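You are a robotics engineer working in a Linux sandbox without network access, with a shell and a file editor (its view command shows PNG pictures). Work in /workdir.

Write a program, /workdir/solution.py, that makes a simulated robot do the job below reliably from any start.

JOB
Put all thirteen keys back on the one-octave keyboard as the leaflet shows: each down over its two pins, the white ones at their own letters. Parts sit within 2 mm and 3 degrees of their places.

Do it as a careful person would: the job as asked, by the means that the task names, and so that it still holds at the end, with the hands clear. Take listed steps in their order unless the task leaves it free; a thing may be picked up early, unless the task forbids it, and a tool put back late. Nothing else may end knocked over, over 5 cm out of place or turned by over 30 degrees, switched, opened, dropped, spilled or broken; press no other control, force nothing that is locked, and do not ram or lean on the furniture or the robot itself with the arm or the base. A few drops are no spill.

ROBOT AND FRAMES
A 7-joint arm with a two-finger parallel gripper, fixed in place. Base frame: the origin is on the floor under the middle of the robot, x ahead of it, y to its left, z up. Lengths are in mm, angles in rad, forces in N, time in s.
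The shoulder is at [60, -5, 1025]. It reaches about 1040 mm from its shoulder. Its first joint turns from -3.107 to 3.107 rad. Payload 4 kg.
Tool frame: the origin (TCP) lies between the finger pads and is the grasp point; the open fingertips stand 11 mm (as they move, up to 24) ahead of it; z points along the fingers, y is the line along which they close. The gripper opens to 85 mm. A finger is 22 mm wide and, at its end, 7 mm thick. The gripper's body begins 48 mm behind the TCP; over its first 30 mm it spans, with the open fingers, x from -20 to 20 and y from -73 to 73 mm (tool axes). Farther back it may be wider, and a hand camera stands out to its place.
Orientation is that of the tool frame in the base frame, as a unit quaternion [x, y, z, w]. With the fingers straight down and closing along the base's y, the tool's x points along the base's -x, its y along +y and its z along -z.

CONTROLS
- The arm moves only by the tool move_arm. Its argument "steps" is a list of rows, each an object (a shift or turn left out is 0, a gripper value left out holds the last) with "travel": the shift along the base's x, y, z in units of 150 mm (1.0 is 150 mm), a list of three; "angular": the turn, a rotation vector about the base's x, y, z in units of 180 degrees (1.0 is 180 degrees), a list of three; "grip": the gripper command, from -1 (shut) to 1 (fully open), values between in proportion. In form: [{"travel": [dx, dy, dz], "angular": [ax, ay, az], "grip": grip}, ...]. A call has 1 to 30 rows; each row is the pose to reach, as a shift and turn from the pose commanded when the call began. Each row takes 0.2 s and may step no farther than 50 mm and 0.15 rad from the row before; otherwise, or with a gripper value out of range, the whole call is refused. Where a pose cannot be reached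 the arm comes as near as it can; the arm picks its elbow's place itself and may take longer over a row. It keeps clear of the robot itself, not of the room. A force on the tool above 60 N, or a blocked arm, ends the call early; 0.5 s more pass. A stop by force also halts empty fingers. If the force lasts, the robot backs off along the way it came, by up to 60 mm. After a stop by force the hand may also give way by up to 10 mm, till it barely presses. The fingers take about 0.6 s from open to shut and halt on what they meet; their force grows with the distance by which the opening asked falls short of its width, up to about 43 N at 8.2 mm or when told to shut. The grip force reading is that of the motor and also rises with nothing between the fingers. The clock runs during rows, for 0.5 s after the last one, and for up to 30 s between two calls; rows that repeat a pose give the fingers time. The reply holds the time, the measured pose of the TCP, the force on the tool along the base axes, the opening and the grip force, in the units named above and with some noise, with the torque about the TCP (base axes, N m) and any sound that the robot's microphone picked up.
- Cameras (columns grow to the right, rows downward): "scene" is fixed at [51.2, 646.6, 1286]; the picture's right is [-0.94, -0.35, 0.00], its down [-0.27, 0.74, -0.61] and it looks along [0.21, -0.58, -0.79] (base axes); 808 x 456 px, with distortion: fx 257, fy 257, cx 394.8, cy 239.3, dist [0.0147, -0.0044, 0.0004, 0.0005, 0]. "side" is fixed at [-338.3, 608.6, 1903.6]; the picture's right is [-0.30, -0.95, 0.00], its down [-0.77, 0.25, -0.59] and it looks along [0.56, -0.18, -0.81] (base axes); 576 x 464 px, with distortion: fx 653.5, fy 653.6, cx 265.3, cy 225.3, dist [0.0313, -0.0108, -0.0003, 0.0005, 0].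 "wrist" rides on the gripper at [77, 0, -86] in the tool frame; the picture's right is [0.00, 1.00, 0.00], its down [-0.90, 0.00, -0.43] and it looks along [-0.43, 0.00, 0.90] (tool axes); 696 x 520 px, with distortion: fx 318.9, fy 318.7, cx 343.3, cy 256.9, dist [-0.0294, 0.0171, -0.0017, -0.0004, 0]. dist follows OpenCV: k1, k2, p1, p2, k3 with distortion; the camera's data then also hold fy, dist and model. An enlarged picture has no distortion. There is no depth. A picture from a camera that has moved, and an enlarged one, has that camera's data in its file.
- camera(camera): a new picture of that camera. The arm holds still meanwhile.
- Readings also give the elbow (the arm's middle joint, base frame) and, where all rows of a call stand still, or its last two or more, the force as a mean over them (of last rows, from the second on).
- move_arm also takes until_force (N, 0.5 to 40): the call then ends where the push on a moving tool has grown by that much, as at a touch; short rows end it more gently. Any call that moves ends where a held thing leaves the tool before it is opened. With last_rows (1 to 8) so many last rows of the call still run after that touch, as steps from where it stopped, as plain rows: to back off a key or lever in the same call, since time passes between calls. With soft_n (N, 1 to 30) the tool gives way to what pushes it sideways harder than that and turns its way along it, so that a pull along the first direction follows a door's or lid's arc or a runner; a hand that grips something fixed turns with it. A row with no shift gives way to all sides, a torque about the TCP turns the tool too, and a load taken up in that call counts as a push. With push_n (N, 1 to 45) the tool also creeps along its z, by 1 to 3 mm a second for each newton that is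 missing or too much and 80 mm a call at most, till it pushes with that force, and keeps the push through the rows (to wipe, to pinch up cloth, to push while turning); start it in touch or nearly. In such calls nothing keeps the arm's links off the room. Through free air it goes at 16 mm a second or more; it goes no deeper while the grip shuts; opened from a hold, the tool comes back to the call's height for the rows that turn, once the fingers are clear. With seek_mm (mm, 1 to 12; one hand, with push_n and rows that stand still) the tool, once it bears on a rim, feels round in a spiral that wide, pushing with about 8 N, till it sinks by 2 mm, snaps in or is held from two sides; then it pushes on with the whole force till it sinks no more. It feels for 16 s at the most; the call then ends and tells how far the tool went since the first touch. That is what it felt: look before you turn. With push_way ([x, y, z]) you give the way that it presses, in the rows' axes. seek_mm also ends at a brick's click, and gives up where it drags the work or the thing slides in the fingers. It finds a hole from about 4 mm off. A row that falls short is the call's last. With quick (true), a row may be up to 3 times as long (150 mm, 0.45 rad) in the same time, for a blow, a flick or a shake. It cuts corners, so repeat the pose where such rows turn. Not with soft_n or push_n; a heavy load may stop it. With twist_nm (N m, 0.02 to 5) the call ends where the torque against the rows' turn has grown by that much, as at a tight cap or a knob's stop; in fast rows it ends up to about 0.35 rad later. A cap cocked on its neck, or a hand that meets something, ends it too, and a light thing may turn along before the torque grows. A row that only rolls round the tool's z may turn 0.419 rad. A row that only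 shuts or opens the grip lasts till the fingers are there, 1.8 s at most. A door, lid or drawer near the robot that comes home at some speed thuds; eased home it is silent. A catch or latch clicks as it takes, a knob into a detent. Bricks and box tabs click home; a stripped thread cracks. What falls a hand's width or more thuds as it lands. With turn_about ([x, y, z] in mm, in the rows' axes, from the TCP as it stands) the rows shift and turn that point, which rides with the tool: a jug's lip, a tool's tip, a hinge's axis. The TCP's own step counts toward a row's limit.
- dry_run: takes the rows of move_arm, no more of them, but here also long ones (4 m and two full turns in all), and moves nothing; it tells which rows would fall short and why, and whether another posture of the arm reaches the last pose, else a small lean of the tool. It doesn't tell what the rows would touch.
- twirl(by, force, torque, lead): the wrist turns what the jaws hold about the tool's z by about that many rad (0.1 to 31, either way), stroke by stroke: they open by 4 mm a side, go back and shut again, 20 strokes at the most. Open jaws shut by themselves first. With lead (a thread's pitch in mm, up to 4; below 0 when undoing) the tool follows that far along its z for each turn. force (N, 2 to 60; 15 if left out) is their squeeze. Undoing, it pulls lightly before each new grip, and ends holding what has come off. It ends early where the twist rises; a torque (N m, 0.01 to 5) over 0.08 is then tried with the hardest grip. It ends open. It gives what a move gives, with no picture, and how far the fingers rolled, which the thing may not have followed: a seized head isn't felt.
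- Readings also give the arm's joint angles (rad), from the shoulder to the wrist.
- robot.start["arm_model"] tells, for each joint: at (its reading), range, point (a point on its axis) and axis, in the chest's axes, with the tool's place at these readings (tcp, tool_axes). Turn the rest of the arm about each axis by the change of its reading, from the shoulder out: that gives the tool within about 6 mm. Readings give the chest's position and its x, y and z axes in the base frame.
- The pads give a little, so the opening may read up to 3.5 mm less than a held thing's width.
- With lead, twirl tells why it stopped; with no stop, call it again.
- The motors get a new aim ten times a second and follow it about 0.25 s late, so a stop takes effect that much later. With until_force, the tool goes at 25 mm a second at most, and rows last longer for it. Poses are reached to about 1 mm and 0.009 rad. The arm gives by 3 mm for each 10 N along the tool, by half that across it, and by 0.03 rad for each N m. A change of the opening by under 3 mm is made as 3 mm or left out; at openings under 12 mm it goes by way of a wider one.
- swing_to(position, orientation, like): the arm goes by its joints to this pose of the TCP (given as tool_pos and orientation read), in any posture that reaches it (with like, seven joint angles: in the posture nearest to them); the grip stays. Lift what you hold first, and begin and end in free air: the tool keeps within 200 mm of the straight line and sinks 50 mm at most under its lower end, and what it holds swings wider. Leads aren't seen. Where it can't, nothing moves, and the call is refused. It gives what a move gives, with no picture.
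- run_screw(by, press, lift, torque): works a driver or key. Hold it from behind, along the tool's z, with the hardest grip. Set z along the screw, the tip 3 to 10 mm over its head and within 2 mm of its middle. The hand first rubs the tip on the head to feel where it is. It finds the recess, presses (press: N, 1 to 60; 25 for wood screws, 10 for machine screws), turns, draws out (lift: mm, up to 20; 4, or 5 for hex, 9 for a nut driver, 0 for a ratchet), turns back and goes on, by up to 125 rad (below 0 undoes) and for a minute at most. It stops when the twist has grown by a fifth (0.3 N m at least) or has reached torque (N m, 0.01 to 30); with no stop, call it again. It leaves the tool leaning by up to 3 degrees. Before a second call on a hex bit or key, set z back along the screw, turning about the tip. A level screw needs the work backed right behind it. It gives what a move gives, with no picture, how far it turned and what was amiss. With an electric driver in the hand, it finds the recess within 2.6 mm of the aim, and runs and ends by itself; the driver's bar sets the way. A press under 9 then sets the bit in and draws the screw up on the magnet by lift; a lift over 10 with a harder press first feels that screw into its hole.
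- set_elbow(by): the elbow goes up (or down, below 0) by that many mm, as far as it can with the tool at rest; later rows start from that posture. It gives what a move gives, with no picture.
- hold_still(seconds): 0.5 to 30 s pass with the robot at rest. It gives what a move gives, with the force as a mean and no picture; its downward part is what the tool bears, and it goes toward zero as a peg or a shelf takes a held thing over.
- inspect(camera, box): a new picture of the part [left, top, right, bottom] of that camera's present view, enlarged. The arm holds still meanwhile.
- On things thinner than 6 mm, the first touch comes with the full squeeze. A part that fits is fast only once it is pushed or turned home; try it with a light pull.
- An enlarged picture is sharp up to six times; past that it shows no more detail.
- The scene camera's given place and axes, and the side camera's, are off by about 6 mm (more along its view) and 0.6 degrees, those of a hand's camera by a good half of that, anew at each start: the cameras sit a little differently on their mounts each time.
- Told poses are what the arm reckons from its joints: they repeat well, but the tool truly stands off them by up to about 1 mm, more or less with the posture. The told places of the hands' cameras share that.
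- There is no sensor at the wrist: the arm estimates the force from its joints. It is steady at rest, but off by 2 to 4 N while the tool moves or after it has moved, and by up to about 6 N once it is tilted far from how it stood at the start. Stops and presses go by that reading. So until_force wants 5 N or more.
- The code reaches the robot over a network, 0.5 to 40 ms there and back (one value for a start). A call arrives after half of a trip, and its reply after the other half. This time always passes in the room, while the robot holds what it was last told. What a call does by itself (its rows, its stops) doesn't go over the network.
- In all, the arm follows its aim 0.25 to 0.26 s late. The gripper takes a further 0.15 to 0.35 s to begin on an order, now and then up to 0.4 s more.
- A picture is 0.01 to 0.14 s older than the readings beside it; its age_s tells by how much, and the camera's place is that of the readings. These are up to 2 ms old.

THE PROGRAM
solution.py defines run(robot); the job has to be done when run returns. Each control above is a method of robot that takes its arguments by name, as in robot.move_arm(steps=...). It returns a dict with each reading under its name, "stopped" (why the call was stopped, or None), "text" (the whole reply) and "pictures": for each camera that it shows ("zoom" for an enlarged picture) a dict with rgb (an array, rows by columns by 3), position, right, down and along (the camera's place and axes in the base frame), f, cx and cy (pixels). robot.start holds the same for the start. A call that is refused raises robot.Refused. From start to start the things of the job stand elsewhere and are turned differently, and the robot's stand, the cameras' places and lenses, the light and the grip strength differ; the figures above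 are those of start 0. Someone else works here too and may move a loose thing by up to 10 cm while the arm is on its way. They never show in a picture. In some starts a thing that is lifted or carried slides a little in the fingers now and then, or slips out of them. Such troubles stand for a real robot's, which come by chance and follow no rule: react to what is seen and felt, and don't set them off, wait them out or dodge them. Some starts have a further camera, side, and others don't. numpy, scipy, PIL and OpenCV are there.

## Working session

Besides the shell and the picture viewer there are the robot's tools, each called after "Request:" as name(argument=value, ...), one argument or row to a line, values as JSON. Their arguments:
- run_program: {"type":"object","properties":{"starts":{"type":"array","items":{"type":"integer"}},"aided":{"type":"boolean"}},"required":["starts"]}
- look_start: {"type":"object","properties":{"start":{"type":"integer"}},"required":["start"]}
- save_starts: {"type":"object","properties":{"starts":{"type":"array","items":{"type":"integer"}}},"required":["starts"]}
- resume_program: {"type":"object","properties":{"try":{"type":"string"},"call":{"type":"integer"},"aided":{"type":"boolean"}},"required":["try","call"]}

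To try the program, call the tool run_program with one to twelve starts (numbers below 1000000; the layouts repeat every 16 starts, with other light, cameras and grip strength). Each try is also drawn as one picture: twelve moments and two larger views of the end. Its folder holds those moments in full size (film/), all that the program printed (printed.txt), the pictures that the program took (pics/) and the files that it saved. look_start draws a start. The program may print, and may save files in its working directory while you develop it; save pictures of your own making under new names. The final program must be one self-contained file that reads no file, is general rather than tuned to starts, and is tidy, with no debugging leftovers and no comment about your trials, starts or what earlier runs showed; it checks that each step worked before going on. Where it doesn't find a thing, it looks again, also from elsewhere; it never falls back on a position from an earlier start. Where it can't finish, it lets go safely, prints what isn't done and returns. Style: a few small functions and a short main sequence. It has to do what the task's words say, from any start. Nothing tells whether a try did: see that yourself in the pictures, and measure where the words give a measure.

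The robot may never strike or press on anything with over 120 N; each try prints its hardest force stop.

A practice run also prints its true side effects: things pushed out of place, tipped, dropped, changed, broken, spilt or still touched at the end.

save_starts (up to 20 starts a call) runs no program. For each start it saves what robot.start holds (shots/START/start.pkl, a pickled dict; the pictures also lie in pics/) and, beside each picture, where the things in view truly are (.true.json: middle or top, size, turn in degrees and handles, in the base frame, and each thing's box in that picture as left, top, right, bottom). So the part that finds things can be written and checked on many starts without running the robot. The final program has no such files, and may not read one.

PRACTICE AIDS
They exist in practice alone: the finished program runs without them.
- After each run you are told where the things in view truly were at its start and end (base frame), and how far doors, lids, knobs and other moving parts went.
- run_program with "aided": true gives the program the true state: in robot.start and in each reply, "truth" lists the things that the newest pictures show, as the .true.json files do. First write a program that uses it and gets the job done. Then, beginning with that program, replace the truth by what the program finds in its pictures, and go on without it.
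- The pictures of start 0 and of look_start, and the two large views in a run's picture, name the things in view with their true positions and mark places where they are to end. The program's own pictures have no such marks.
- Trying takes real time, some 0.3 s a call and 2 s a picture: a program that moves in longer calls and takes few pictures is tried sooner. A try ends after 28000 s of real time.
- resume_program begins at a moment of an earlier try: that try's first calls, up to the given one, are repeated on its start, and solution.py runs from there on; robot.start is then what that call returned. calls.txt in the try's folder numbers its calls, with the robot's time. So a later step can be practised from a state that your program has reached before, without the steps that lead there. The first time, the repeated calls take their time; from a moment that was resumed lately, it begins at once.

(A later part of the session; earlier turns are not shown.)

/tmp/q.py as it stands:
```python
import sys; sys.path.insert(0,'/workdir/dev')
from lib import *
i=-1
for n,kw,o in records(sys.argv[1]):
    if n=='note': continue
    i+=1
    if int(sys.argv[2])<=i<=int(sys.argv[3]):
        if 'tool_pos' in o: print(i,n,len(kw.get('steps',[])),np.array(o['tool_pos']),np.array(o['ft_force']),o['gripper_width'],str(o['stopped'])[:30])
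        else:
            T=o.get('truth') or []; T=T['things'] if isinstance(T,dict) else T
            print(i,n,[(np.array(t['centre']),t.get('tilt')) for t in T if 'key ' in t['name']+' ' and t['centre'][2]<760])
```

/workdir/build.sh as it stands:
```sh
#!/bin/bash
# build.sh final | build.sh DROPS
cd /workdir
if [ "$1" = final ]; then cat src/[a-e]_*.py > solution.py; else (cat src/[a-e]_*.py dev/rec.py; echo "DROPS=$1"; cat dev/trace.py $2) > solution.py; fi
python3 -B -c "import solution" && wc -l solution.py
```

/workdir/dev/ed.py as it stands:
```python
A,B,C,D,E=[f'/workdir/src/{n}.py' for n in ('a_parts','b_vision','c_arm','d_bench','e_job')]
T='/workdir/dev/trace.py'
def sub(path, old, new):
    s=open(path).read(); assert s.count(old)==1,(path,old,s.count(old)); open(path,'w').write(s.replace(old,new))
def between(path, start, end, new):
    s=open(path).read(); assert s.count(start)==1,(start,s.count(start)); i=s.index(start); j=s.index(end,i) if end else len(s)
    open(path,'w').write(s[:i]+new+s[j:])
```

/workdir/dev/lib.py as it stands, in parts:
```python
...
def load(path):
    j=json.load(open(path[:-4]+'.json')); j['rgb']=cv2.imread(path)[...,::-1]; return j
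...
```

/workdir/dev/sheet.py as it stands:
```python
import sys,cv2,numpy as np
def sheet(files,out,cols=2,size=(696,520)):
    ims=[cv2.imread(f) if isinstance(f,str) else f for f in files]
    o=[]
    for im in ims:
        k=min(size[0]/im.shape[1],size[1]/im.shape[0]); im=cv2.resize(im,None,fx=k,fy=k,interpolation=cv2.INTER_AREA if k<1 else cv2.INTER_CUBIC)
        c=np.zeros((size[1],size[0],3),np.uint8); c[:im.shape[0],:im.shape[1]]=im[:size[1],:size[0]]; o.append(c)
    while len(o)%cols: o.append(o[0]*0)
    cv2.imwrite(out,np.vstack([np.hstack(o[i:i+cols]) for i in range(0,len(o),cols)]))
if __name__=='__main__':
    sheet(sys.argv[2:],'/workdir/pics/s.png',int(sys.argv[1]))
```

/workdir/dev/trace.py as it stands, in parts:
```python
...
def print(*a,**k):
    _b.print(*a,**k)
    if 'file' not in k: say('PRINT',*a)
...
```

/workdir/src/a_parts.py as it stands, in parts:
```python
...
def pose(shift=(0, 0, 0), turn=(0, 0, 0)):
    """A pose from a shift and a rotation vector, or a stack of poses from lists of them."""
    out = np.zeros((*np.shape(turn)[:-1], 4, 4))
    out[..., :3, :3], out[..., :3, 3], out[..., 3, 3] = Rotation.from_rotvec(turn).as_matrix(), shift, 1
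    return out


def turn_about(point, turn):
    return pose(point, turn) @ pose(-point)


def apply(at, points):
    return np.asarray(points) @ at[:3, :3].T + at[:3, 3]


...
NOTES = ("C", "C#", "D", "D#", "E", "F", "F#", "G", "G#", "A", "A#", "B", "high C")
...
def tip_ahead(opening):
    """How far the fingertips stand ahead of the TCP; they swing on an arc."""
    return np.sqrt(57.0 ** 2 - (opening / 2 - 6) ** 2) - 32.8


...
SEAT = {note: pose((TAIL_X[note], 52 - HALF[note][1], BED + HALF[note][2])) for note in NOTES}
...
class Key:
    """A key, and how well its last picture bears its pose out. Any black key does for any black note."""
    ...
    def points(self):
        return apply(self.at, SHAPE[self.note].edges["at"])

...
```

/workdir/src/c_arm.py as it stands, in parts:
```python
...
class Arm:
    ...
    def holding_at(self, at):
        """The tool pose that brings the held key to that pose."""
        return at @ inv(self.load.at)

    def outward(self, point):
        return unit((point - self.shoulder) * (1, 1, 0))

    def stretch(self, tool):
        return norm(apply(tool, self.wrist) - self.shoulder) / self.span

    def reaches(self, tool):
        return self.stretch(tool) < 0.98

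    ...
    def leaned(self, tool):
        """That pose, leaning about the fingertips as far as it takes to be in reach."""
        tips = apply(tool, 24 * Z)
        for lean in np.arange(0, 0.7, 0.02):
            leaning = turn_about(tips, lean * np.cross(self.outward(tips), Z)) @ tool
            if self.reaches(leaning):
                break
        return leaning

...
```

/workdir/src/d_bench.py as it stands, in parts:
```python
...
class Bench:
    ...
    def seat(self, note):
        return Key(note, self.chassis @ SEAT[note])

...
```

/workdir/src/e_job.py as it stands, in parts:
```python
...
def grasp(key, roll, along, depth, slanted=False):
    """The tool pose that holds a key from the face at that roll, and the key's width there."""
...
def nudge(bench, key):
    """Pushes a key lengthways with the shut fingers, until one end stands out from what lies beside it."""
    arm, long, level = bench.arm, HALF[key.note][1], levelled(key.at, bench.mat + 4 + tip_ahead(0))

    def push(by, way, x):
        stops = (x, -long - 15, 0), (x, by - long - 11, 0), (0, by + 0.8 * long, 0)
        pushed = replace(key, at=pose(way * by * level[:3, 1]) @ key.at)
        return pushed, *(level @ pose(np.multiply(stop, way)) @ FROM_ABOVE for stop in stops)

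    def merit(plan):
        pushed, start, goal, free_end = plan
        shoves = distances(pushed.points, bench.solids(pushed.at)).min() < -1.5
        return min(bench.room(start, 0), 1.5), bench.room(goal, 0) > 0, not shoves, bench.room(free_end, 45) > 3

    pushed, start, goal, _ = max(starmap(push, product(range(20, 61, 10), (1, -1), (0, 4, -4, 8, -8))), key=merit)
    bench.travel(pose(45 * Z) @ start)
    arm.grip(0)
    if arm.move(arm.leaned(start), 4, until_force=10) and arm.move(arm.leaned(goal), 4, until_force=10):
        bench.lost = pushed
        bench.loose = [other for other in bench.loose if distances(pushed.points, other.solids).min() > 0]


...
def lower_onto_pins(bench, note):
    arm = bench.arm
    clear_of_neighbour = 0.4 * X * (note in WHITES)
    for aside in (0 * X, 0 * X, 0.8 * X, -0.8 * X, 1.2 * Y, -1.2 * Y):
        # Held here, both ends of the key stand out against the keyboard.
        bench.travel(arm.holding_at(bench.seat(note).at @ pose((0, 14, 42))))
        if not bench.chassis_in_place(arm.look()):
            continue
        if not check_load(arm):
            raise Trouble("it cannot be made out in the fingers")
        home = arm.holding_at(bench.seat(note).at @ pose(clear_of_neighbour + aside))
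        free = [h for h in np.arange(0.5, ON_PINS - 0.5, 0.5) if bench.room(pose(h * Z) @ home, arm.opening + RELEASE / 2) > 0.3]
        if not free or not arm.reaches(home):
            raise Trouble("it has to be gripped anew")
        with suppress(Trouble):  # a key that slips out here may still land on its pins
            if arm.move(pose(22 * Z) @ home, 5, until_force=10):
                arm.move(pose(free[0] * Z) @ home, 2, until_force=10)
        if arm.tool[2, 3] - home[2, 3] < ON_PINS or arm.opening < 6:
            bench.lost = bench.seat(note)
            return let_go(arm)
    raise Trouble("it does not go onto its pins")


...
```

Request:
run_program(
  starts=[8000,8001,8002,8003,8004,8005,8006,8007],
)

```text
start 8000: the program ran to its end; ended at 474 s after 408 calls; force stops 0; side effects: none; picture: runs/033_start8000/film.png
truly, at the start (base frame, mm): keyboard chassis middle [530.0, 417.0, 764.0], turned -45.0 degrees; white key middle [628.0, 202.0, 755.0], turned -45.0 degrees; white key middle [315.0, 515.0, 755.0], turned -45.0 degrees; white key middle [710.0, 88.0, 755.0], turned -31.0 degrees; white key middle [197.0, 666.0, 752.0], turned 48.0 degrees; white key middle [352.0, 478.0, 755.0], turned -45.0 degrees; white key middle [665.0, 165.0, 755.0], turned -45.0 degrees; white key middle [279.0, 552.0, 755.0], turned -45.0 degrees; white key middle [591.0, 239.0, 755.0], turned -45.0 degrees; black key middle [372.0, 669.0, 761.0], turned -45.0 degrees; black key middle [414.0, 626.0, 761.0], turned -45.0 degrees; black key middle [457.0, 584.0, 761.0], turned -45.0 degrees; black key middle [708.0, 333.0, 761.0], turned -45.0 degrees; black key middle [754.0, 287.0, 761.0], turned -45.0 degrees
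truly, at the end (base frame, mm): keyboard chassis middle [530.0, 417.0, 764.0], turned -45.0 degrees; white key middle [459.0, 462.0, 775.0], turned -45.0 degrees; white key middle [476.0, 446.0, 775.0], turned -45.0 degrees; white key middle [493.0, 430.0, 775.0], turned -45.0 degrees; white key middle [509.0, 413.0, 775.0], turned -45.0 degrees; white key middle [526.0, 396.0, 775.0], turned -45.0 degrees; white key middle [542.0, 380.0, 775.0], turned -45.0 degrees; white key middle [559.0, 363.0, 775.0], turned -45.0 degrees; white key middle [576.0, 346.0, 775.0], turned -45.0 degrees; black key middle [572.0, 387.0, 781.0], turned -44.0 degrees; black key middle [534.0, 426.0, 781.0], turned -45.0 degrees; black key middle [484.0, 474.0, 781.0], turned -45.0 degrees; black key middle [504.0, 455.0, 781.0], turned -45.0 degrees; black key middle [552.0, 407.0, 781.0], turned -45.0 degrees; work mat middle [518.0, 404.0, 743.0], turned -45.0 degrees; leaflet middle [700.0, 648.0, 873.0], turned -54.0 degrees
All thirteen keys are in their seats.

start 8001: the program ran to its end; ended at 509 s after 415 calls; force stops 0; side effects: none; picture: runs/033_start8001/film.png
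truly, at the start (base frame, mm): keyboard chassis middle [475.0, 470.0, 764.0], turned 56.0 degrees; white key middle [557.0, 273.0, 755.0], turned -45.0 degrees; white key middle [245.0, 585.0, 755.0], turned -45.0 degrees; white key middle [631.0, 199.0, 755.0], turned -45.0 degrees; white key middle [171.0, 659.0, 755.0], turned -45.0 degrees; white key middle [281.0, 549.0, 755.0], turned -45.0 degrees; white key middle [594.0, 236.0, 755.0], turned -45.0 degrees; white key middle [208.0, 622.0, 755.0], turned -45.0 degrees; white key middle [520.0, 310.0, 755.0], turned -45.0 degrees; black key middle [301.0, 740.0, 761.0], turned -45.0 degrees; black key middle [344.0, 697.0, 761.0], turned -45.0 degrees; black key middle [386.0, 655.0, 761.0], turned -45.0 degrees; black key middle [637.0, 404.0, 761.0], turned -45.0 degrees; black key middle [683.0, 358.0, 761.0], turned -45.0 degrees; work mat middle [447.0, 475.0, 743.0], turned -45.0 degrees
truly, at the end (base frame, mm): keyboard chassis middle [475.0, 470.0, 764.0], turned 56.0 degrees; white key middle [444.0, 392.0, 775.0], turned 56.0 degrees; white key middle [457.0, 412.0, 775.0], turned 56.0 degrees; white key middle [470.0, 431.0, 775.0], turned 56.0 degrees; white key middle [483.0, 450.0, 775.0], turned 56.0 degrees; white key middle [496.0, 470.0, 775.0], turned 56.0 degrees; white key middle [510.0, 490.0, 775.0], turned 56.0 degrees; white key middle [523.0, 509.0, 775.0], turned 56.0 degrees; white key middle [536.0, 529.0, 775.0], turned 56.0 degrees; black key middle [497.0, 516.0, 781.0], turned 56.0 degrees; black key middle [481.0, 494.0, 781.0], turned 56.0 degrees; black key middle [443.0, 438.0, 781.0], turned 56.0 degrees; black key middle [428.0, 415.0, 781.0], turned 56.0 degrees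; black key middle [467.0, 472.0, 781.0], turned 56.0 degrees; work mat middle [447.0, 475.0, 743.0], turned -45.0 degrees; leaflet middle [628.0, 713.0, 873.0], turned -46.0 degrees
All thirteen keys are in their seats.

start 8002: the program ran to its end; ended at 471 s after 407 calls; force stops 0; side effects: none; picture: runs/033_start8002/film.png
truly, at the start (base frame, mm): keyboard chassis middle [495.0, 453.0, 764.0], turned -45.0 degrees; white key middle [593.0, 238.0, 755.0], turned -45.0 degrees; white key middle [280.0, 550.0, 755.0], turned -45.0 degrees; white key middle [666.0, 164.0, 755.0], turned -45.0 degrees; white key middle [181.0, 718.0, 752.0], turned 23.0 degrees; white key middle [317.0, 513.0, 755.0], turned -45.0 degrees; white key middle [629.0, 201.0, 755.0], turned -45.0 degrees; white key middle [243.0, 587.0, 755.0], turned -45.0 degrees; white key middle [556.0, 274.0, 755.0], turned -45.0 degrees; black key middle [337.0, 704.0, 761.0], turned -45.0 degrees; black key middle [379.0, 662.0, 761.0], turned -45.0 degrees; black key middle [421.0, 619.0, 761.0], turned -45.0 degrees; black key middle [672.0, 368.0, 761.0], turned -45.0 degrees; black key middle [718.0, 322.0, 761.0], turned -45.0 degrees; work mat middle [482.0, 440.0, 743.0], turned -45.0 degrees
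truly, at the end (base frame, mm): keyboard chassis middle [495.0, 453.0, 764.0], turned -45.0 degrees; white key middle [424.0, 498.0, 775.0], turned -45.0 degrees; white key middle [441.0, 482.0, 775.0], turned -45.0 degrees; white key middle [458.0, 465.0, 775.0], turned -45.0 degrees; white key middle [474.0, 449.0, 775.0], turned -45.0 degrees; white key middle [490.0, 432.0, 775.0], turned -45.0 degrees; white key middle [507.0, 415.0, 775.0], turned -45.0 degrees; white key middle [524.0, 398.0, 775.0], turned -45.0 degrees; white key middle [541.0, 382.0, 775.0], turned -45.0 degrees; black key middle [536.0, 422.0, 781.0], turned -45.0 degrees; black key middle [498.0, 461.0, 781.0], turned -45.0 degrees; black key middle [449.0, 510.0, 781.0], turned -45.0 degrees; black key middle [469.0, 490.0, 781.0], turned -45.0 degrees; black key middle [517.0, 441.0, 781.0], turned -45.0 degrees; work mat middle [482.0, 440.0, 743.0], turned -45.0 degrees; leaflet middle [656.0, 669.0, 873.0], turned -49.0 degrees
All thirteen keys are in their seats.

start 8003: the program ran to its end; ended at 513 s after 433 calls; force stops 0; side effects: none; picture: runs/033_start8003/film.png
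truly, at the start (base frame, mm): keyboard chassis middle [404.0, 386.0, 764.0], turned -46.0 degrees; white key middle [499.0, 170.0, 755.0], turned -46.0 degrees; white key middle [190.0, 486.0, 755.0], turned -46.0 degrees; white key middle [572.0, 95.0, 755.0], turned -46.0 degrees; white key middle [118.0, 708.0, 749.0], turned 107.0 degrees; white key middle [227.0, 448.0, 755.0], turned -46.0 degrees; white key middle [536.0, 132.0, 755.0], turned -46.0 degrees; white key middle [154.0, 523.0, 755.0], turned -46.0 degrees; white key middle [463.0, 207.0, 755.0], turned -46.0 degrees; black key middle [249.0, 639.0, 761.0], turned -46.0 degrees; black key middle [291.0, 596.0, 761.0], turned -46.0 degrees; black key middle [332.0, 553.0, 761.0], turned -46.0 degrees; black key middle [581.0, 299.0, 761.0], turned -46.0 degrees; black key middle [626.0, 253.0, 761.0], turned -46.0 degrees; work mat middle [391.0, 373.0, 743.0], turned -46.0 degrees; yellow band t-shirt middle [872.0, 299.0, 775.0], its own corners (two of the hem, then the upper outer ends) [[932.0, 353.0, 742.0], [891.0, 286.0, 741.0], [791.0, 357.0, 741.0], [966.0, 290.0, 743.0]], the middle of its top edge [770.0, 271.0, 742.0], 17% lying open
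truly, at the end (base frame, mm): keyboard chassis middle [404.0, 386.0, 764.0], turned -46.0 degrees; white key middle [334.0, 432.0, 775.0], turned -46.0 degrees; white key middle [350.0, 415.0, 775.0], turned -46.0 degrees; white key middle [367.0, 398.0, 775.0], turned -46.0 degrees; white key middle [383.0, 382.0, 775.0], turned -46.0 degrees; white key middle [399.0, 365.0, 775.0], turned -46.0 degrees; white key middle [415.0, 348.0, 775.0], turned -46.0 degrees; white key middle [432.0, 331.0, 775.0], turned -45.0 degrees; white key middle [449.0, 314.0, 775.0], turned -46.0 degrees; black key middle [445.0, 355.0, 781.0], turned -46.0 degrees; black key middle [407.0, 394.0, 781.0], turned -46.0 degrees; black key middle [359.0, 444.0, 781.0], turned -46.0 degrees; black key middle [379.0, 423.0, 781.0], turned -45.0 degrees; black key middle [426.0, 374.0, 781.0], turned -46.0 degrees; work mat middle [391.0, 373.0, 743.0], turned -46.0 degrees; leaflet middle [616.0, 607.0, 873.0], turned -48.0 degrees
All thirteen keys are in their seats.

start 8004: the program ran to its end; ended at 869 s after 637 calls; force stops 0; side effects: none; picture: runs/033_start8004/film.png
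truly, at the start (base frame, mm): keyboard chassis middle [387.0, 298.0, 764.0], turned -158.0 degrees; white key middle [511.0, 101.0, 755.0], turned -44.0 degrees; white key middle [192.0, 407.0, 755.0], turned -44.0 degrees; white key middle [594.0, -15.0, 755.0], turned -11.0 degrees; white key middle [106.0, 500.0, 755.0], turned -66.0 degrees; white key middle [230.0, 371.0, 755.0], turned -44.0 degrees; white key middle [549.0, 65.0, 755.0], turned -44.0 degrees; white key middle [155.0, 443.0, 755.0], turned -44.0 degrees; white key middle [474.0, 137.0, 755.0], turned -44.0 degrees; black key middle [245.0, 562.0, 761.0], turned -44.0 degrees; black key middle [289.0, 521.0, 761.0], turned -44.0 degrees; black key middle [332.0, 479.0, 761.0], turned -44.0 degrees; black key middle [589.0, 234.0, 761.0], turned -44.0 degrees; black key middle [635.0, 189.0, 761.0], turned -44.0 degrees
truly, at the end (base frame, mm): keyboard chassis middle [387.0, 298.0, 764.0], turned -158.0 degrees; white key middle [457.0, 345.0, 775.0], turned -158.0 degrees; white key middle [435.0, 337.0, 775.0], turned -158.0 degrees; white key middle [413.0, 328.0, 775.0], turned -158.0 degrees; white key middle [392.0, 319.0, 775.0], turned -158.0 degrees; white key middle [370.0, 311.0, 775.0], turned -158.0 degrees; white key middle [348.0, 302.0, 775.0], turned -158.0 degrees; white key middle [326.0, 293.0, 775.0], turned -158.0 degrees; white key middle [304.0, 285.0, 775.0], turned -158.0 degrees; black key middle [343.0, 273.0, 781.0], turned -158.0 degrees; black key middle [368.0, 282.0, 781.0], turned -159.0 degrees; black key middle [432.0, 307.0, 781.0], turned -158.0 degrees; black key middle [457.0, 317.0, 781.0], turned -158.0 degrees; black key middle [393.0, 292.0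, 781.0], turned -159.0 degrees; work mat middle [397.0, 301.0, 743.0], turned -44.0 degrees; leaflet middle [588.0, 549.0, 873.0], turned -45.0 degrees
C: it slipped out of the fingers
C: the fingers met something on the way down
D: it is no longer where it was seen
D: it lay too close to something to be gripped
D: it slipped out of the fingers
high C: it is no longer where it was seen
high C: it lay too close to something to be gripped
high C: the fingers met something on the way down
high C: it lay too close to something to be gripped
high C: it lay too close to something to be gripped
All thirteen keys are in their seats.

start 8005: the program ran to its end; ended at 519 s after 424 calls; force stops 0; side effects: none; picture: runs/033_start8005/film.png
truly, at the start (base frame, mm): keyboard chassis middle [513.0, 372.0, 764.0], turned -128.0 degrees; white key middle [649.0, 171.0, 755.0], turned -45.0 degrees; white key middle [334.0, 481.0, 755.0], turned -45.0 degrees; white key middle [715.0, 40.0, 755.0], turned 8.0 degrees; white key middle [259.0, 554.0, 755.0], turned -45.0 degrees; white key middle [371.0, 444.0, 755.0], turned -45.0 degrees; white key middle [686.0, 134.0, 755.0], turned -45.0 degrees; white key middle [296.0, 517.0, 755.0], turned -45.0 degrees; white key middle [612.0, 207.0, 755.0], turned -45.0 degrees; black key middle [389.0, 635.0, 761.0], turned -45.0 degrees; black key middle [432.0, 593.0, 761.0], turned -45.0 degrees; black key middle [474.0, 551.0, 761.0], turned -45.0 degrees; black key middle [722.0, 305.0, 761.0], turned 72.0 degrees; black key middle [774.0, 257.0, 761.0], turned -45.0 degrees; work mat middle [537.0, 372.0, 743.0], turned -45.0 degrees
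truly, at the end (base frame, mm): keyboard chassis middle [513.0, 372.0, 764.0], turned -128.0 degrees; white key middle [549.0, 449.0, 775.0], turned -128.0 degrees; white key middle [534.0, 430.0, 775.0], turned -128.0 degrees; white key middle [519.0, 411.0, 775.0], turned -128.0 degrees; white key middle [506.0, 392.0, 775.0], turned -128.0 degrees; white key middle [492.0, 374.0, 775.0], turned -128.0 degrees; white key middle [477.0, 355.0, 775.0], turned -128.0 degrees; white key middle [463.0, 336.0, 775.0], turned -128.0 degrees; white key middle [448.0, 318.0, 775.0], turned -128.0 degrees; black key middle [504.0, 349.0, 781.0], turned -128.0 degrees; black key middle [547.0, 402.0, 781.0], turned -127.0 degrees; black key middle [563.0, 425.0, 781.0], turned -128.0 degrees; black key middle [521.0, 370.0, 781.0], turned -127.0 degrees; black key middle [488.0, 327.0, 781.0], turned -127.0 degrees; work mat middle [537.0, 372.0, 743.0], turned -45.0 degrees; leaflet middle [740.0, 620.0, 873.0], turned -50.0 degrees
C: the fingers met something on the way down
C: it is no longer where it was seen
All thirteen keys are in their seats.

start 8006: the program ran to its end; ended at 496 s after 405 calls; force stops 0; side effects: none; picture: runs/033_start8006/film.png
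truly, at the start (base frame, mm): keyboard chassis middle [394.0, 393.0, 764.0], turned 46.0 degrees; white key middle [557.0, 202.0, 755.0], turned -45.0 degrees; white key middle [245.0, 515.0, 755.0], turned -45.0 degrees; white key middle [631.0, 129.0, 755.0], turned -45.0 degrees; white key middle [171.0, 588.0, 755.0], turned -45.0 degrees; white key middle [281.0, 478.0, 755.0], turned -45.0 degrees; white key middle [594.0, 165.0, 755.0], turned -45.0 degrees; white key middle [208.0, 552.0, 755.0], turned -45.0 degrees; white key middle [528.0, 249.0, 755.0], turned -51.0 degrees; black key middle [301.0, 669.0, 761.0], turned -45.0 degrees; black key middle [344.0, 626.0, 761.0], turned -45.0 degrees; black key middle [386.0, 584.0, 761.0], turned -45.0 degrees; black key middle [618.0, 353.0, 761.0], turned -119.0 degrees; black key middle [683.0, 287.0, 761.0], turned -45.0 degrees; work mat middle [447.0, 404.0, 743.0], turned -45.0 degrees
truly, at the end (base frame, mm): keyboard chassis middle [394.0, 393.0, 764.0], turned 46.0 degrees; white key middle [350.0, 321.0, 775.0], turned 46.0 degrees; white key middle [366.0, 338.0, 775.0], turned 46.0 degrees; white key middle [383.0, 355.0, 775.0], turned 46.0 degrees; white key middle [399.0, 372.0, 775.0], turned 46.0 degrees; white key middle [415.0, 389.0, 775.0], turned 46.0 degrees; white key middle [431.0, 406.0, 775.0], turned 46.0 degrees; white key middle [448.0, 423.0, 775.0], turned 46.0 degrees; white key middle [464.0, 440.0, 775.0], turned 46.0 degrees; black key middle [405.0, 416.0, 781.0], turned 46.0 degrees; black key middle [386.0, 396.0, 781.0], turned 46.0 degrees; black key middle [338.0, 346.0, 781.0], turned 46.0 degrees; black key middle [358.0, 366.0, 781.0], turned 46.0 degrees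; black key middle [423.0, 435.0, 781.0], turned 46.0 degrees; work mat middle [447.0, 404.0, 743.0], turned -45.0 degrees; leaflet middle [639.0, 618.0, 873.0], turned -40.0 degrees
All thirteen keys are in their seats.

start 8007: the program ran to its end; ended at 570 s after 461 calls; force stops 0; side effects: none; picture: runs/033_start8007/film.png
truly, at the start (base frame, mm): keyboard chassis middle [469.0, 472.0, 764.0], turned -131.0 degrees; white key middle [557.0, 273.0, 755.0], turned -45.0 degrees; white key middle [245.0, 585.0, 755.0], turned -45.0 degrees; white key middle [636.0, 144.0, 754.0], turned -57.0 degrees; white key middle [171.0, 659.0, 755.0], turned -45.0 degrees; white key middle [281.0, 549.0, 755.0], turned -45.0 degrees; white key middle [594.0, 236.0, 755.0], turned -45.0 degrees; white key middle [208.0, 622.0, 755.0], turned -45.0 degrees; white key middle [520.0, 310.0, 755.0], turned -45.0 degrees; black key middle [301.0, 740.0, 761.0], turned -45.0 degrees; black key middle [344.0, 697.0, 761.0], turned -45.0 degrees; black key middle [386.0, 655.0, 761.0], turned -45.0 degrees; black key middle [637.0, 404.0, 761.0], turned -45.0 degrees; black key middle [683.0, 358.0, 761.0], turned -45.0 degrees
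truly, at the end (base frame, mm): keyboard chassis middle [469.0, 472.0, 764.0], turned -131.0 degrees; white key middle [510.0, 546.0, 775.0], turned -131.0 degrees; white key middle [494.0, 529.0, 775.0], turned -131.0 degrees; white key middle [478.0, 511.0, 775.0], turned -131.0 degrees; white key middle [464.0, 493.0, 775.0], turned -131.0 degrees; white key middle [448.0, 475.0, 775.0], turned -131.0 degrees; white key middle [433.0, 457.0, 775.0], turned -131.0 degrees; white key middle [417.0, 439.0, 775.0], turned -131.0 degrees; white key middle [402.0, 421.0, 775.0], turned -131.0 degrees; black key middle [443.0, 429.0, 781.0], turned -131.0 degrees; black key middle [460.0, 449.0, 781.0], turned -131.0 degrees; black key middle [505.0, 501.0, 781.0], turned -131.0 degrees; black key middle [523.0, 522.0, 781.0], turned -131.0 degrees; black key middle [478.0, 469.0, 781.0], turned -131.0 degrees; work mat middle [447.0, 475.0, 743.0], turned -45.0 degrees; leaflet middle [646.0, 705.0, 873.0], turned -51.0 degrees
C: it has to be gripped anew
C: it has to be gripped anew
All thirteen keys are in their seats.
```

```bash
cd /workdir; python3 dev/odd.py '033*' | sed -e 's/: the force on.*//' | grep -v "All thirteen" | cut -c1-125
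```

```text
== 033_start8000
[116] held E True 0.78 [-0.21 1.06 3.5 0.03 -0.02 0.09]
  min {'rms': 0.22, 'add': 0.88, 'hover': 0.86, 'picked': 0.82, 'grip': 28.9, 'chassis': 0.75, 'held': 0.78, 'placed': 0.75}
== 033_start8001
[323] # move_arm ["stopped in row 8
  min {'rms': 0.21, 'add': 0.9, 'hover': 0.83, 'picked': 0.65, 'grip': 33.1, 'chassis': 0.8, 'held': 0.62, 'placed': 0.66}
== 033_start8002
  min {'rms': 0.29, 'add': 0.93, 'hover': 0.88, 'picked': 0.88, 'grip': 31.5, 'chassis': 0.78, 'held': 0.9, 'placed': 0.82}
== 033_start8003
[345] placed G# True False 0.73 [-0.12 -0.3 1.15 0.92 0.09 0.19]
[348] # move_arm ["stopped in row 22
[350] PRESS G# True
[366] # move_arm ["stopped in row 6
  min {'rms': 0.19, 'add': 0.89, 'hover': 0.75, 'picked': 0.8, 'grip': 28.6, 'chassis': 0.78, 'held': 0.86, 'placed': 0.73}
== 033_start8004
[60] # move_arm ['stopped in row 9: the held thing left the tool; the co
[60] PRINT C: it slipped out of the fingers
[74] ROUND 130 C 0.66 [502.9 206. 759.1] y-57.0 p-5.9 r90.3 10s
[80] ROUND 25 C 0.74 [503.2 206.3 759.4] y-57.0 p-6.0 r90.1 10s
[86] # move_arm ["stopped in row 11
[86] PRINT C: the fingers met something on the way downTraceback (most recent call last):
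  File "/workdir/dev/odd.py", line 15, in <module>
    elif w=='SETDOWN': l=l[:l.index('err')+6].replace(' 0.00 ',' ')
                            ~~~~~~~^^^^^^^
ValueError: substring not found
```

```bash
cd /workdir; sed -i "s/l=l\[:l.index('err')+6\].replace/l=l.split(' [',2)[0]+' ['+l.split(' [',2)[1].replace/" dev/odd.py; python3 dev/odd.py '033*800[4-7]' | sed -e 's/: the force on.*//' | grep -v "All thirteen" | cut -c1-125 | tail -n +7
```

```text
[86] PRINT C: the fingers met something on the way down
[109] SETDOWN C 0.00 [393.9 459. 762.2] y109.8 p0.2 r90.1
[136] SETDOWN C 0.00 [411.3 453.5 763. ] y93.6 p-0.4 r90.1
[163] SETDOWN C 0.00 [358.6 431.7 817.3] y-135.5 p89.8 r143.3
[188] SETDOWN C 0.00 [394.3 441.1 754.9] y97.2 p0.3 r-0.0
[217] PRINT D: it is no longer where it was seen
[232] NUDGE D [ 150.59 -144.02 114.8 ] by [ -0. -20.]
[232] PRINT D: it lay too close to something to be gripped
[246] # move_arm ['stopped in row 3: the held thing left the tool; the c
[246] PRINT D: it slipped out of the fingers
[394] PRINT high C: it is no longer where it was seen
[409] NUDGE high C [-22.89 103.54 89.89] by [-0. 20.]
[409] PRINT high C: it lay too close to something to be gripped
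[419] # move_arm ["stopped in row 6
[419] PRINT high C: the fingers met something on the way down
[430] NUDGE high C [-43.15 103.7 90.05] by [-0. 20.]
[430] PRINT high C: it lay too close to something to be gripped
[442] NUDGE high C [-63.01 103.56 90.33] by [ 0. 20.]
[442] PRINT high C: it lay too close to something to be gripped
  min {'rms': 0.27, 'add': 0.74, 'hover': 0.68, 'picked': 0.65, 'grip': 42.2, 'held': 0.75, 'chassis': 0.78, 'placed': 0.79}
== 033_start8005
[55] # move_arm ["stopped in row 11
[55] PRINT C: the fingers met something on the way down
[61] PRINT C: it is no longer where it was seen
[128] held E True 0.95 [ 0.03 1.2 0.43 3.56 -0. 0.18]
[197] held A True 0.98 [-0.02 -0.8 -1.31 3.76 -0.01 0.11]
  min {'rms': 0.23, 'add': 0.89, 'hover': 0.8, 'picked': 0.85, 'grip': 24.7, 'chassis': 0.81, 'held': 0.86, 'placed': 0.77}
== 033_start8006
[61] held C True 0.9 [ 0.04 0.07 -1.37 3.74 0.01 0.06]
  min {'rms': 0.27, 'add': 0.9, 'hover': 0.72, 'picked': 0.81, 'grip': 45.0, 'chassis': 0.77, 'held': 0.7, 'placed': 0.78}
== 033_start8007
[70] PRINT C: it has to be gripped anew
[80] SETDOWN C 0.00 [669.6 231.6 755.5] y138.7 p0.1 r0.0
[95] PRINT C: it has to be gripped anew
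[105] SETDOWN C 0.00 [502.7 209.3 755.3] y131.7 p-0.1 r0.0
  min {'rms': 0.26, 'add': 0.82, 'hover': 0.87, 'picked': 0.68, 'grip': 35.7, 'chassis': 0.77, 'held': 0.71, 'placed': 0.79}
```

```bash
cd /workdir/dev; cat > t_reach.py <<'EOF'
from lib import *
class R: pass
seen=set()
for p in sorted(glob.glob('/workdir/shots/*/start.pkl')):
    r=R(); r.start=pickle.load(open(p,'rb')); a=Arm(r); n=int(p.split('/')[-2])
    ch=None
    for j in glob.glob(p[:-9]+'pics/*.true.json')+glob.glob(p[:-9]+'*.true.json'):
        T=json.load(open(j)); T=T['things'] if isinstance(T,dict) else T
        for t in T:
            if 'chassis' in t['name']: ch=pose((*t['centre'][:2],746),np.radians(t['yaw'])*Z)
    if ch is None: print(n,'none'); continue
    s=[a.stretch(grasp(Key(k,ch@SEAT[k]),0,0,11)[0]) for k in NOTES]
    print(n,n%16,a.shoulder,round(a.span),ch[:2,3],'%.3f %.3f'%(min(s),max(s)))
EOF
python3 t_reach.py | sort -k2n | cut -c1-90; python3 /tmp/q.py '033*8007' 118 123 | cut -c1-90; grep -E "^\[(69|70|94|95|119|120|122)\]" ../runs/033_start8007/log.txt | cut -c1-100
```

```text
0 0 [  60.2   -5.4 1024.9] 735 [530. 417.] 0.863 0.886
6000 0 [  65.2   -1.  1024.9] 735 [530. 417.] 0.854 0.877
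6016 0 [  63.4   -4.1 1024.8] 735 [530. 417.] 0.858 0.881
1 1 [  60.2   -5.4 1024.9] 735 [475. 470.] 0.750 0.976
2001 1 [  64.9   -2.  1024.6] 735 [475. 470.] 0.742 0.968
6001 1 [  56.2   -3.9 1024.8] 735 [475. 470.] 0.752 0.978
6017 1 [  65.3   -1.1 1024.8] 735 [475. 470.] 0.741 0.967
2 2 [  61.4   -5.4 1024.9] 735 [495. 453.] 0.862 0.887
6002 2 [  61.8   -5.2 1024.8] 735 [495. 453.] 0.862 0.886
6018 2 [  65.1   -2.  1024.9] 735 [495. 453.] 0.856 0.880
3 3 [  65.3   -1.3 1024.8] 735 [404. 386.] 0.704 0.737
4003 3 [  65.2   -1.1 1024.7] 735 [404. 386.] 0.703 0.737
6003 3 [  61.9   -5.  1024.9] 735 [404. 386.] 0.710 0.743
6019 3 [  64.4   -3.  1024.6] 735 [404. 386.] 0.706 0.739
4 4 [  62.    -5.1 1024.8] 735 [387. 298.] 0.515 0.725
6004 4 [  57.2   -4.6 1024.8] 735 [387. 298.] 0.519 0.730
5 5 [  64.8   -2.2 1024.8] 735 [513. 372.] 0.693 0.916
6005 5 [  63.8   -3.6 1024.7] 735 [513. 372.] 0.696 0.918
6 6 [  61.4   -5.3 1024.8] 735 [394. 393.] 0.598 0.825
6006 6 [  65.1   -1.2 1024.7] 735 [394. 393.] 0.591 0.817
1015 7 [  64.1   -3.6 1024.8] 735 [469. 472.] 0.746 0.974
6007 7 [  62.3   -4.9 1024.8] 735 [469. 472.] 0.749 0.977
7 7 [  63.9   -3.7 1025. ] 735 [469. 472.] 0.746 0.974
6008 8 [  61.2   -5.2 1024.7] 735 [458. 341.] 0.721 0.746
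8 8 [  58.7   -5.2 1024.7] 735 [458. 341.] 0.723 0.749
6009 9 [  62.5   -4.8 1024.8] 735 [482. 414.] 0.705 0.930
9 9 [  64.2   -3.5 1024.9] 735 [482. 414.] 0.702 0.928
10 10 [  64.5   -3.  1024.9] 735 [530. 417.] 0.856 0.879
3002 10 [  56.9   -4.4 1024.8] 735 [530. 417.] 0.865 0.888
6010 10 [  65.1   -1.4 1024.8] 735 [530. 417.] 0.854 0.877
11 11 [  57.2   -4.6 1024.7] 735 [390. 350.] 0.568 0.770
6011 11 [  64.3    3.2 1024.7] 735 [390. 350.] 0.554 0.756
12 12 [  56.5   -3.9 1024.8] 735 [519. 416.] 0.853 0.876
6012 12 [  65.1   -1.5 1024.8] 735 [519. 416.] 0.843 0.865
13 13 [  65.1   -1.4 1024.9] 735 [378. 346.] 0.642 0.672
6013 13 [  57.1   -4.6 1024.7] 735 [378. 346.] 0.653 0.681
14 14 [  65.    -2.3 1024.7] 735 [358. 365.] 0.534 0.758
6014 14 [  61.9   -5.  1024.7] 735 [358. 365.] 0.539 0.764
15 15 [  56.5   -4.2 1024.9] 735 [530. 346.] 0.797 0.834
6015 15 [  60.4   -5.3 1024.7] 735 [530. 346.] 0.795 0.831
118 hold_still 0 [527.1 535.4 839.5] [ 0.3  0.  -0.2] 13.6 None
119 inspect []
120 inspect []
121 move_arm 6 [516.2 544.  818. ] [-0.2  0.  -1. ] 13.6 None
122 move_arm 10 [516.6 544.7 800.9] [ 0.1  1.  -1.1] 13.6 None
123 move_arm 3 [516.7 544.6 801. ] [-0.5  0.2 -0.6] 17.2 None
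[69]  chassis True 0.91 [-0.14  0.03  0.    0.    0.   -0.02]
[70] held C True 0.97 [ 0.05  0.19  0.61  0.37  0.02 -0.02]
[70] PRINT C: it has to be gripped anew
[94]  chassis True 0.92 [-0.08 -0.18  0.    0.    0.    0.06]
[95] held C True 0.95 [-0.09  0.35  0.52  0.32 -0.   -0.13]
[95] PRINT C: it has to be gripped anew
[119]  chassis True 0.9 [0.1  0.03 0.   0.   0.   0.01]
[120] held C True 0.97 [-0.07 -0.04  0.57  0.28  0.01 -0.09]
[122]  let go [511.  549.6 779.2] yaw -130.9 pitch 0.2 roll 0.0
```

```bash
cd /workdir; cat > /tmp/e.py <<'EOF'
exec(open('/workdir/dev/ed.py').read())
sub(C,'''        """That pose, leaning about the fingertips as far as it takes to be in reach."""
        tips = apply(tool, 24 * Z)
        for lean in np.arange(0, 0.7, 0.02):
            leaning = turn_about(tips, lean * np.cross(self.outward(tips), Z)) @ tool
''','''        """That pose, leaning about the load's underside or the fingertips as far as it takes to be in reach."""
        foot = apply(tool, (self.load.points[:, 2].max() if self.load else tip_ahead(0)) * Z)
        for lean in np.arange(0, 0.7, 0.01):
            leaning = turn_about(foot, lean * np.cross(self.outward(foot), Z)) @ tool
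''')
sub(E,'home = arm.holding_at(bench.seat(note).at @ pose(clear_of_neighbour + aside))','home = arm.leaned(arm.holding_at(bench.seat(note).at @ pose(clear_of_neighbour + aside)))')
sub(E,'if not free or not arm.reaches(home):','if not free:')
sub(E,'range(20, 61, 10)','range(20, 101, 10)')
EOF
python3 /tmp/e.py; cat > dev/short.py <<'EOF'
Arm.reaches=lambda self,tool: self.stretch(tool)<0.935
EOF
./build.sh 0 dev/short.py
```

```text
1375 solution.py
```

Request:
run_program(
  starts=[8007,8017],
  aided=true,
)

```text
start 8007: the program ran to its end; ended at 522 s after 435 calls; force stops 0; side effects: none; picture: runs/034_start8007/film.png
truly, at the start (base frame, mm): keyboard chassis middle [469.0, 472.0, 764.0], turned -131.0 degrees; white key middle [557.0, 273.0, 755.0], turned -45.0 degrees; white key middle [245.0, 585.0, 755.0], turned -45.0 degrees; white key middle [636.0, 144.0, 754.0], turned -57.0 degrees; white key middle [171.0, 659.0, 755.0], turned -45.0 degrees; white key middle [281.0, 549.0, 755.0], turned -45.0 degrees; white key middle [594.0, 236.0, 755.0], turned -45.0 degrees; white key middle [208.0, 622.0, 755.0], turned -45.0 degrees; white key middle [520.0, 310.0, 755.0], turned -45.0 degrees; black key middle [301.0, 740.0, 761.0], turned -45.0 degrees; black key middle [344.0, 697.0, 761.0], turned -45.0 degrees; black key middle [386.0, 655.0, 761.0], turned -45.0 degrees; black key middle [637.0, 404.0, 761.0], turned -45.0 degrees; black key middle [683.0, 358.0, 761.0], turned -45.0 degrees
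truly, at the end (base frame, mm): keyboard chassis middle [469.0, 472.0, 764.0], turned -131.0 degrees; white key middle [510.0, 546.0, 775.0], turned -131.0 degrees; white key middle [494.0, 529.0, 775.0], turned -131.0 degrees; white key middle [478.0, 511.0, 775.0], turned -131.0 degrees; white key middle [464.0, 493.0, 775.0], turned -131.0 degrees; white key middle [448.0, 475.0, 775.0], turned -131.0 degrees; white key middle [433.0, 457.0, 775.0], turned -131.0 degrees; white key middle [417.0, 439.0, 775.0], turned -131.0 degrees; white key middle [402.0, 421.0, 775.0], turned -131.0 degrees; black key middle [442.0, 429.0, 781.0], turned -130.0 degrees; black key middle [460.0, 449.0, 781.0], turned -131.0 degrees; black key middle [505.0, 501.0, 781.0], turned -130.0 degrees; black key middle [523.0, 522.0, 781.0], turned -131.0 degrees; black key middle [478.0, 469.0, 781.0], turned -131.0 degrees; work mat middle [447.0, 475.0, 743.0], turned -45.0 degrees; leaflet middle [646.0, 705.0, 873.0], turned -51.0 degrees
All thirteen keys are in their seats.

start 8017: the program ran to its end; ended at 723 s after 548 calls; force stops 0; side effects: none; picture: runs/034_start8017/film.png
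truly, at the start (base frame, mm): keyboard chassis middle [475.0, 470.0, 764.0], turned 56.0 degrees; white key middle [557.0, 273.0, 755.0], turned -45.0 degrees; white key middle [245.0, 585.0, 755.0], turned -45.0 degrees; white key middle [631.0, 199.0, 755.0], turned -45.0 degrees; white key middle [171.0, 659.0, 755.0], turned -45.0 degrees; white key middle [281.0, 549.0, 755.0], turned -45.0 degrees; white key middle [594.0, 236.0, 755.0], turned -45.0 degrees; white key middle [208.0, 622.0, 755.0], turned -45.0 degrees; white key middle [520.0, 310.0, 755.0], turned -45.0 degrees; black key middle [301.0, 740.0, 761.0], turned -45.0 degrees; black key middle [344.0, 697.0, 761.0], turned -45.0 degrees; black key middle [386.0, 655.0, 761.0], turned -45.0 degrees; black key middle [637.0, 404.0, 761.0], turned -45.0 degrees; black key middle [683.0, 358.0, 761.0], turned -45.0 degrees
truly, at the end (base frame, mm): keyboard chassis middle [475.0, 470.0, 764.0], turned 56.0 degrees; white key middle [444.0, 392.0, 775.0], turned 56.0 degrees; white key middle [456.0, 412.0, 775.0], turned 56.0 degrees; white key middle [470.0, 431.0, 775.0], turned 56.0 degrees; white key middle [483.0, 450.0, 775.0], turned 56.0 degrees; white key middle [496.0, 470.0, 775.0], turned 56.0 degrees; white key middle [510.0, 489.0, 775.0], turned 56.0 degrees; white key middle [522.0, 509.0, 775.0], turned 56.0 degrees; white key middle [536.0, 529.0, 775.0], turned 56.0 degrees; black key middle [496.0, 516.0, 781.0], turned 56.0 degrees; black key middle [467.0, 472.0, 781.0], turned 55.0 degrees; black key middle [443.0, 438.0, 781.0], turned 56.0 degrees; black key middle [427.0, 415.0, 781.0], turned 56.0 degrees; black key middle [481.0, 495.0, 781.0], turned 56.0 degrees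; work mat middle [447.0, 475.0, 743.0], turned -45.0 degrees; leaflet middle [628.0, 713.0, 873.0], turned -46.0 degrees
F: it slipped out of the fingers
All thirteen keys are in their seats.
```

```bash
cd /workdir; python3 dev/odd.py '034*' | sed -e 's/: the force on.*//' | grep -v "All thirteen" | cut -c1-125; grep -h "let go" runs/034*/log.txt | awk '{r=$NF; if (r>1||r<-1) print}' | cut -c1-80
```

```text
== 034_start8007
[329] # move_arm ["stopped in row 7
[336] # move_arm ["stopped in row 7
[343] # move_arm ["stopped in row 7
  min {'rms': 0.29, 'add': 0.84, 'hover': 0.89, 'picked': 0.72, 'grip': 35.8, 'chassis': 0.75, 'held': 0.67, 'placed': 0.72}
== 034_start8017
[69] held C True 0.91 [ 0.07 -0.14 -1.83 4.08 -0. -0.07]
[134] # move_arm ['stopped in row 3: the held thing left the tool; the c
[134] PRINT F: it slipped out of the fingers
[146] ROUND 130 F 0.77 [170.4 688.7 751.7] y-51.5 p0.0 r-89.7 err 1 10s
[152] ROUND 25 F 0.78 [170.2 688.5 751.7] y-51.4 p-0.1 r-89.9 err 1 11s
[173] SETDOWN F 0.00 [229.8 564.5 753.6] y124.7 p-0.6 r-90.1 err 3
[197] SETDOWN F 0.00 [299.7 489. 816.7] y-24.8 p89.8 r-43.9 err 1
[201] # move_arm ['out of reach, approached as far as the arm can: row 2
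[204] # move_arm ['out of reach, approached as far as the arm can: row 2
[207] UNWIND [ 2.29 1.76 2.2 2.04 -1.52 1.43 -3.07] [ 0.83 0.3 -0.01 1.24 0. 1.59 -0. ]
[229] SETDOWN F 0.00 [671.1 249.9 755.4] y154.6 p0.2 r0.2 err 1
[245] held F True 0.92 [-0.01 0.57 -2.24 4.05 0. -0.09]
[362] # move_arm ["stopped in row 8
[369] # move_arm ["stopped in row 7
[376] # move_arm ["stopped in row 8
[383] # move_arm ["stopped in row 6
  min {'rms': 0.23, 'add': 0.78, 'hover': 0.84, 'picked': 0.69, 'grip': 25.1, 'chassis': 0.8, 'held': 0.67, 'placed': 0.68}
[72]  let go [510.9 549.1 777.8] yaw -130.8 pitch 0.0 roll 5.9
[95]  let go [492.8 528.4 775.5] yaw -130.8 pitch 0.2 roll 1.2
[257]  let go [521.1 520.9 786.3] yaw -130.6 pitch -0.0 roll 4.3
[168]  let go [229.8 564.5 753.6] yaw 124.7 pitch -0.6 roll -90.1
[192]  let go [299.7 489.  816.7] yaw -24.8 pitch 89.8 roll -43.9
[316]  let go [525.6 513.  778.4] yaw 55.7 pitch -0.7 roll -2.1
[339]  let go [535.1 528.2 782.8] yaw 55.7 pitch -0.6 roll -5.2
[488]  let go [495.6 515.4 789.6] yaw 55.6 pitch -0.3 roll -2.2
```

```bash
cd /workdir; cat dev/t_ins.py; g() { awk -F'[][]' -v a=$2 -v b=$3 '$2>=a && $2<=b' runs/034_start$1/log.txt | sed -e 's/: the force on.*//; s/  */ /g' | cut -c1-90; }; g 8007 326 358; g 8017 358 398
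```

```text
from lib import *
import re
run=sys.argv[1]; a,b=map(int,sys.argv[2:4])
R=[r for r in records(run)]; ch=[kw['chassis'] for n,kw,o in R if n=='note' and 'mount' in kw][0]
R=[r for r in R if r[0]!='note']; L=open(f'../runs/{run}/log.txt').read().split('\n')
prev=None
for j in range(a-4,b+1):
    n,kw,o=R[j]
    if 'tool_pos' in o:
        t=inv(ch)@toolof(o); d=ch[:3,:3].T@(150*np.array(kw.get('steps',[{}])[-1].get('travel',[0,0,0])))
        if j>=a: print(re.sub(' +',' ',f"{j} rows{len(kw.get('steps',[]))} tip{apply(t,24*Z).round(1)} miss{(t[:3,3]-prev-d).round(1)} w{o['gripper_width']} F{(ch[:3,:3].T@o['ft_force']).round(1)} J{np.array(o['joint angles'])}"))
        prev=t[:3,3]
    for l in L:
        if j>=a and l.startswith(f'[{j}]'): print('     ',re.sub(' +',' ',l)[:90])
[326] chassis True 0.98 [-0.25 -0.04 0. 0. 0. -0.11]
[327] held G# True 0.73 [0.35 0.48 0.86 0.57 0.06 0.04]
[329] # move_arm ["stopped in row 7
[333] chassis True 0.99 [0.24 0.17 0. 0. 0. 0.05]
[334] held G# True 0.73 [0.01 0.08 0.09 1.13 0.05 0.08]
[336] # move_arm ["stopped in row 7
[340] chassis True 0.98 [-0.11 -0.13 0. 0. 0. 0.03]
[341] held G# True 0.74 [-0.02 -0.03 0. 0.81 0.02 0.07]
[343] # move_arm ["stopped in row 7
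[347] chassis True 0.98 [-0.13 -0.04 0. 0. 0. -0.02]
[348] held G# True 0.73 [ 0.01 -0.03 -0.05 -0. 0.01 0.04]
[350] let go [459.8 450. 786.2] yaw -130.7 pitch -0.2 roll -0.1
[356] chassis True 0.91 [ 0.23 -0.04 0. 0. 0. 0.07]
[357] placed G# True True 0.78 [-0.07 -0.37 0.87 -0.06 0.23 0.25]
[359] chassis True 0.93 [-0.1 0.1 0. 0. 0. -0. ]
[360] held C# True 0.67 [ 0.24 -0.95 -1.3 -2.65 0.09 0.17]
[362] # move_arm ["stopped in row 8
[366] chassis True 0.92 [ 0.04 0. 0. 0. 0. -0.01]
[367] held C# True 0.89 [-0.02 0.43 1.32 -0.56 0.1 0.25]
[369] # move_arm ["stopped in row 7
[373] chassis True 0.93 [ 0.09 -0.19 0. 0. 0. 0.05]
[374] held C# True 0.79 [-0.14 0.01 0.02 -0.61 0.09 0.25]
[376] # move_arm ["stopped in row 8
[380] chassis True 0.94 [-0.28 0.09 0. 0. 0. -0.15]
[381] held C# True 0.83 [-0.07 0.45 0.92 -0.97 0.03 -0.09]
[383] # move_arm ["stopped in row 6
[387] chassis True 0.92 [ 0.2 -0.06 0. 0. 0. 0.06]
[388] held C# True 0.81 [-0.01 0.01 -0.01 -0.02 0.07 0.05]
[390] let go [426.9 415.4 786.1] yaw 55.8 pitch -0.1 roll -0.3
[396] chassis True 0.9 [ 0.18 0.14 0. 0. 0. -0.01]
[397] placed C# True True 0.77 [ 0.08 0.12 -0.84 -0.25 -0.15 -0.01]
```

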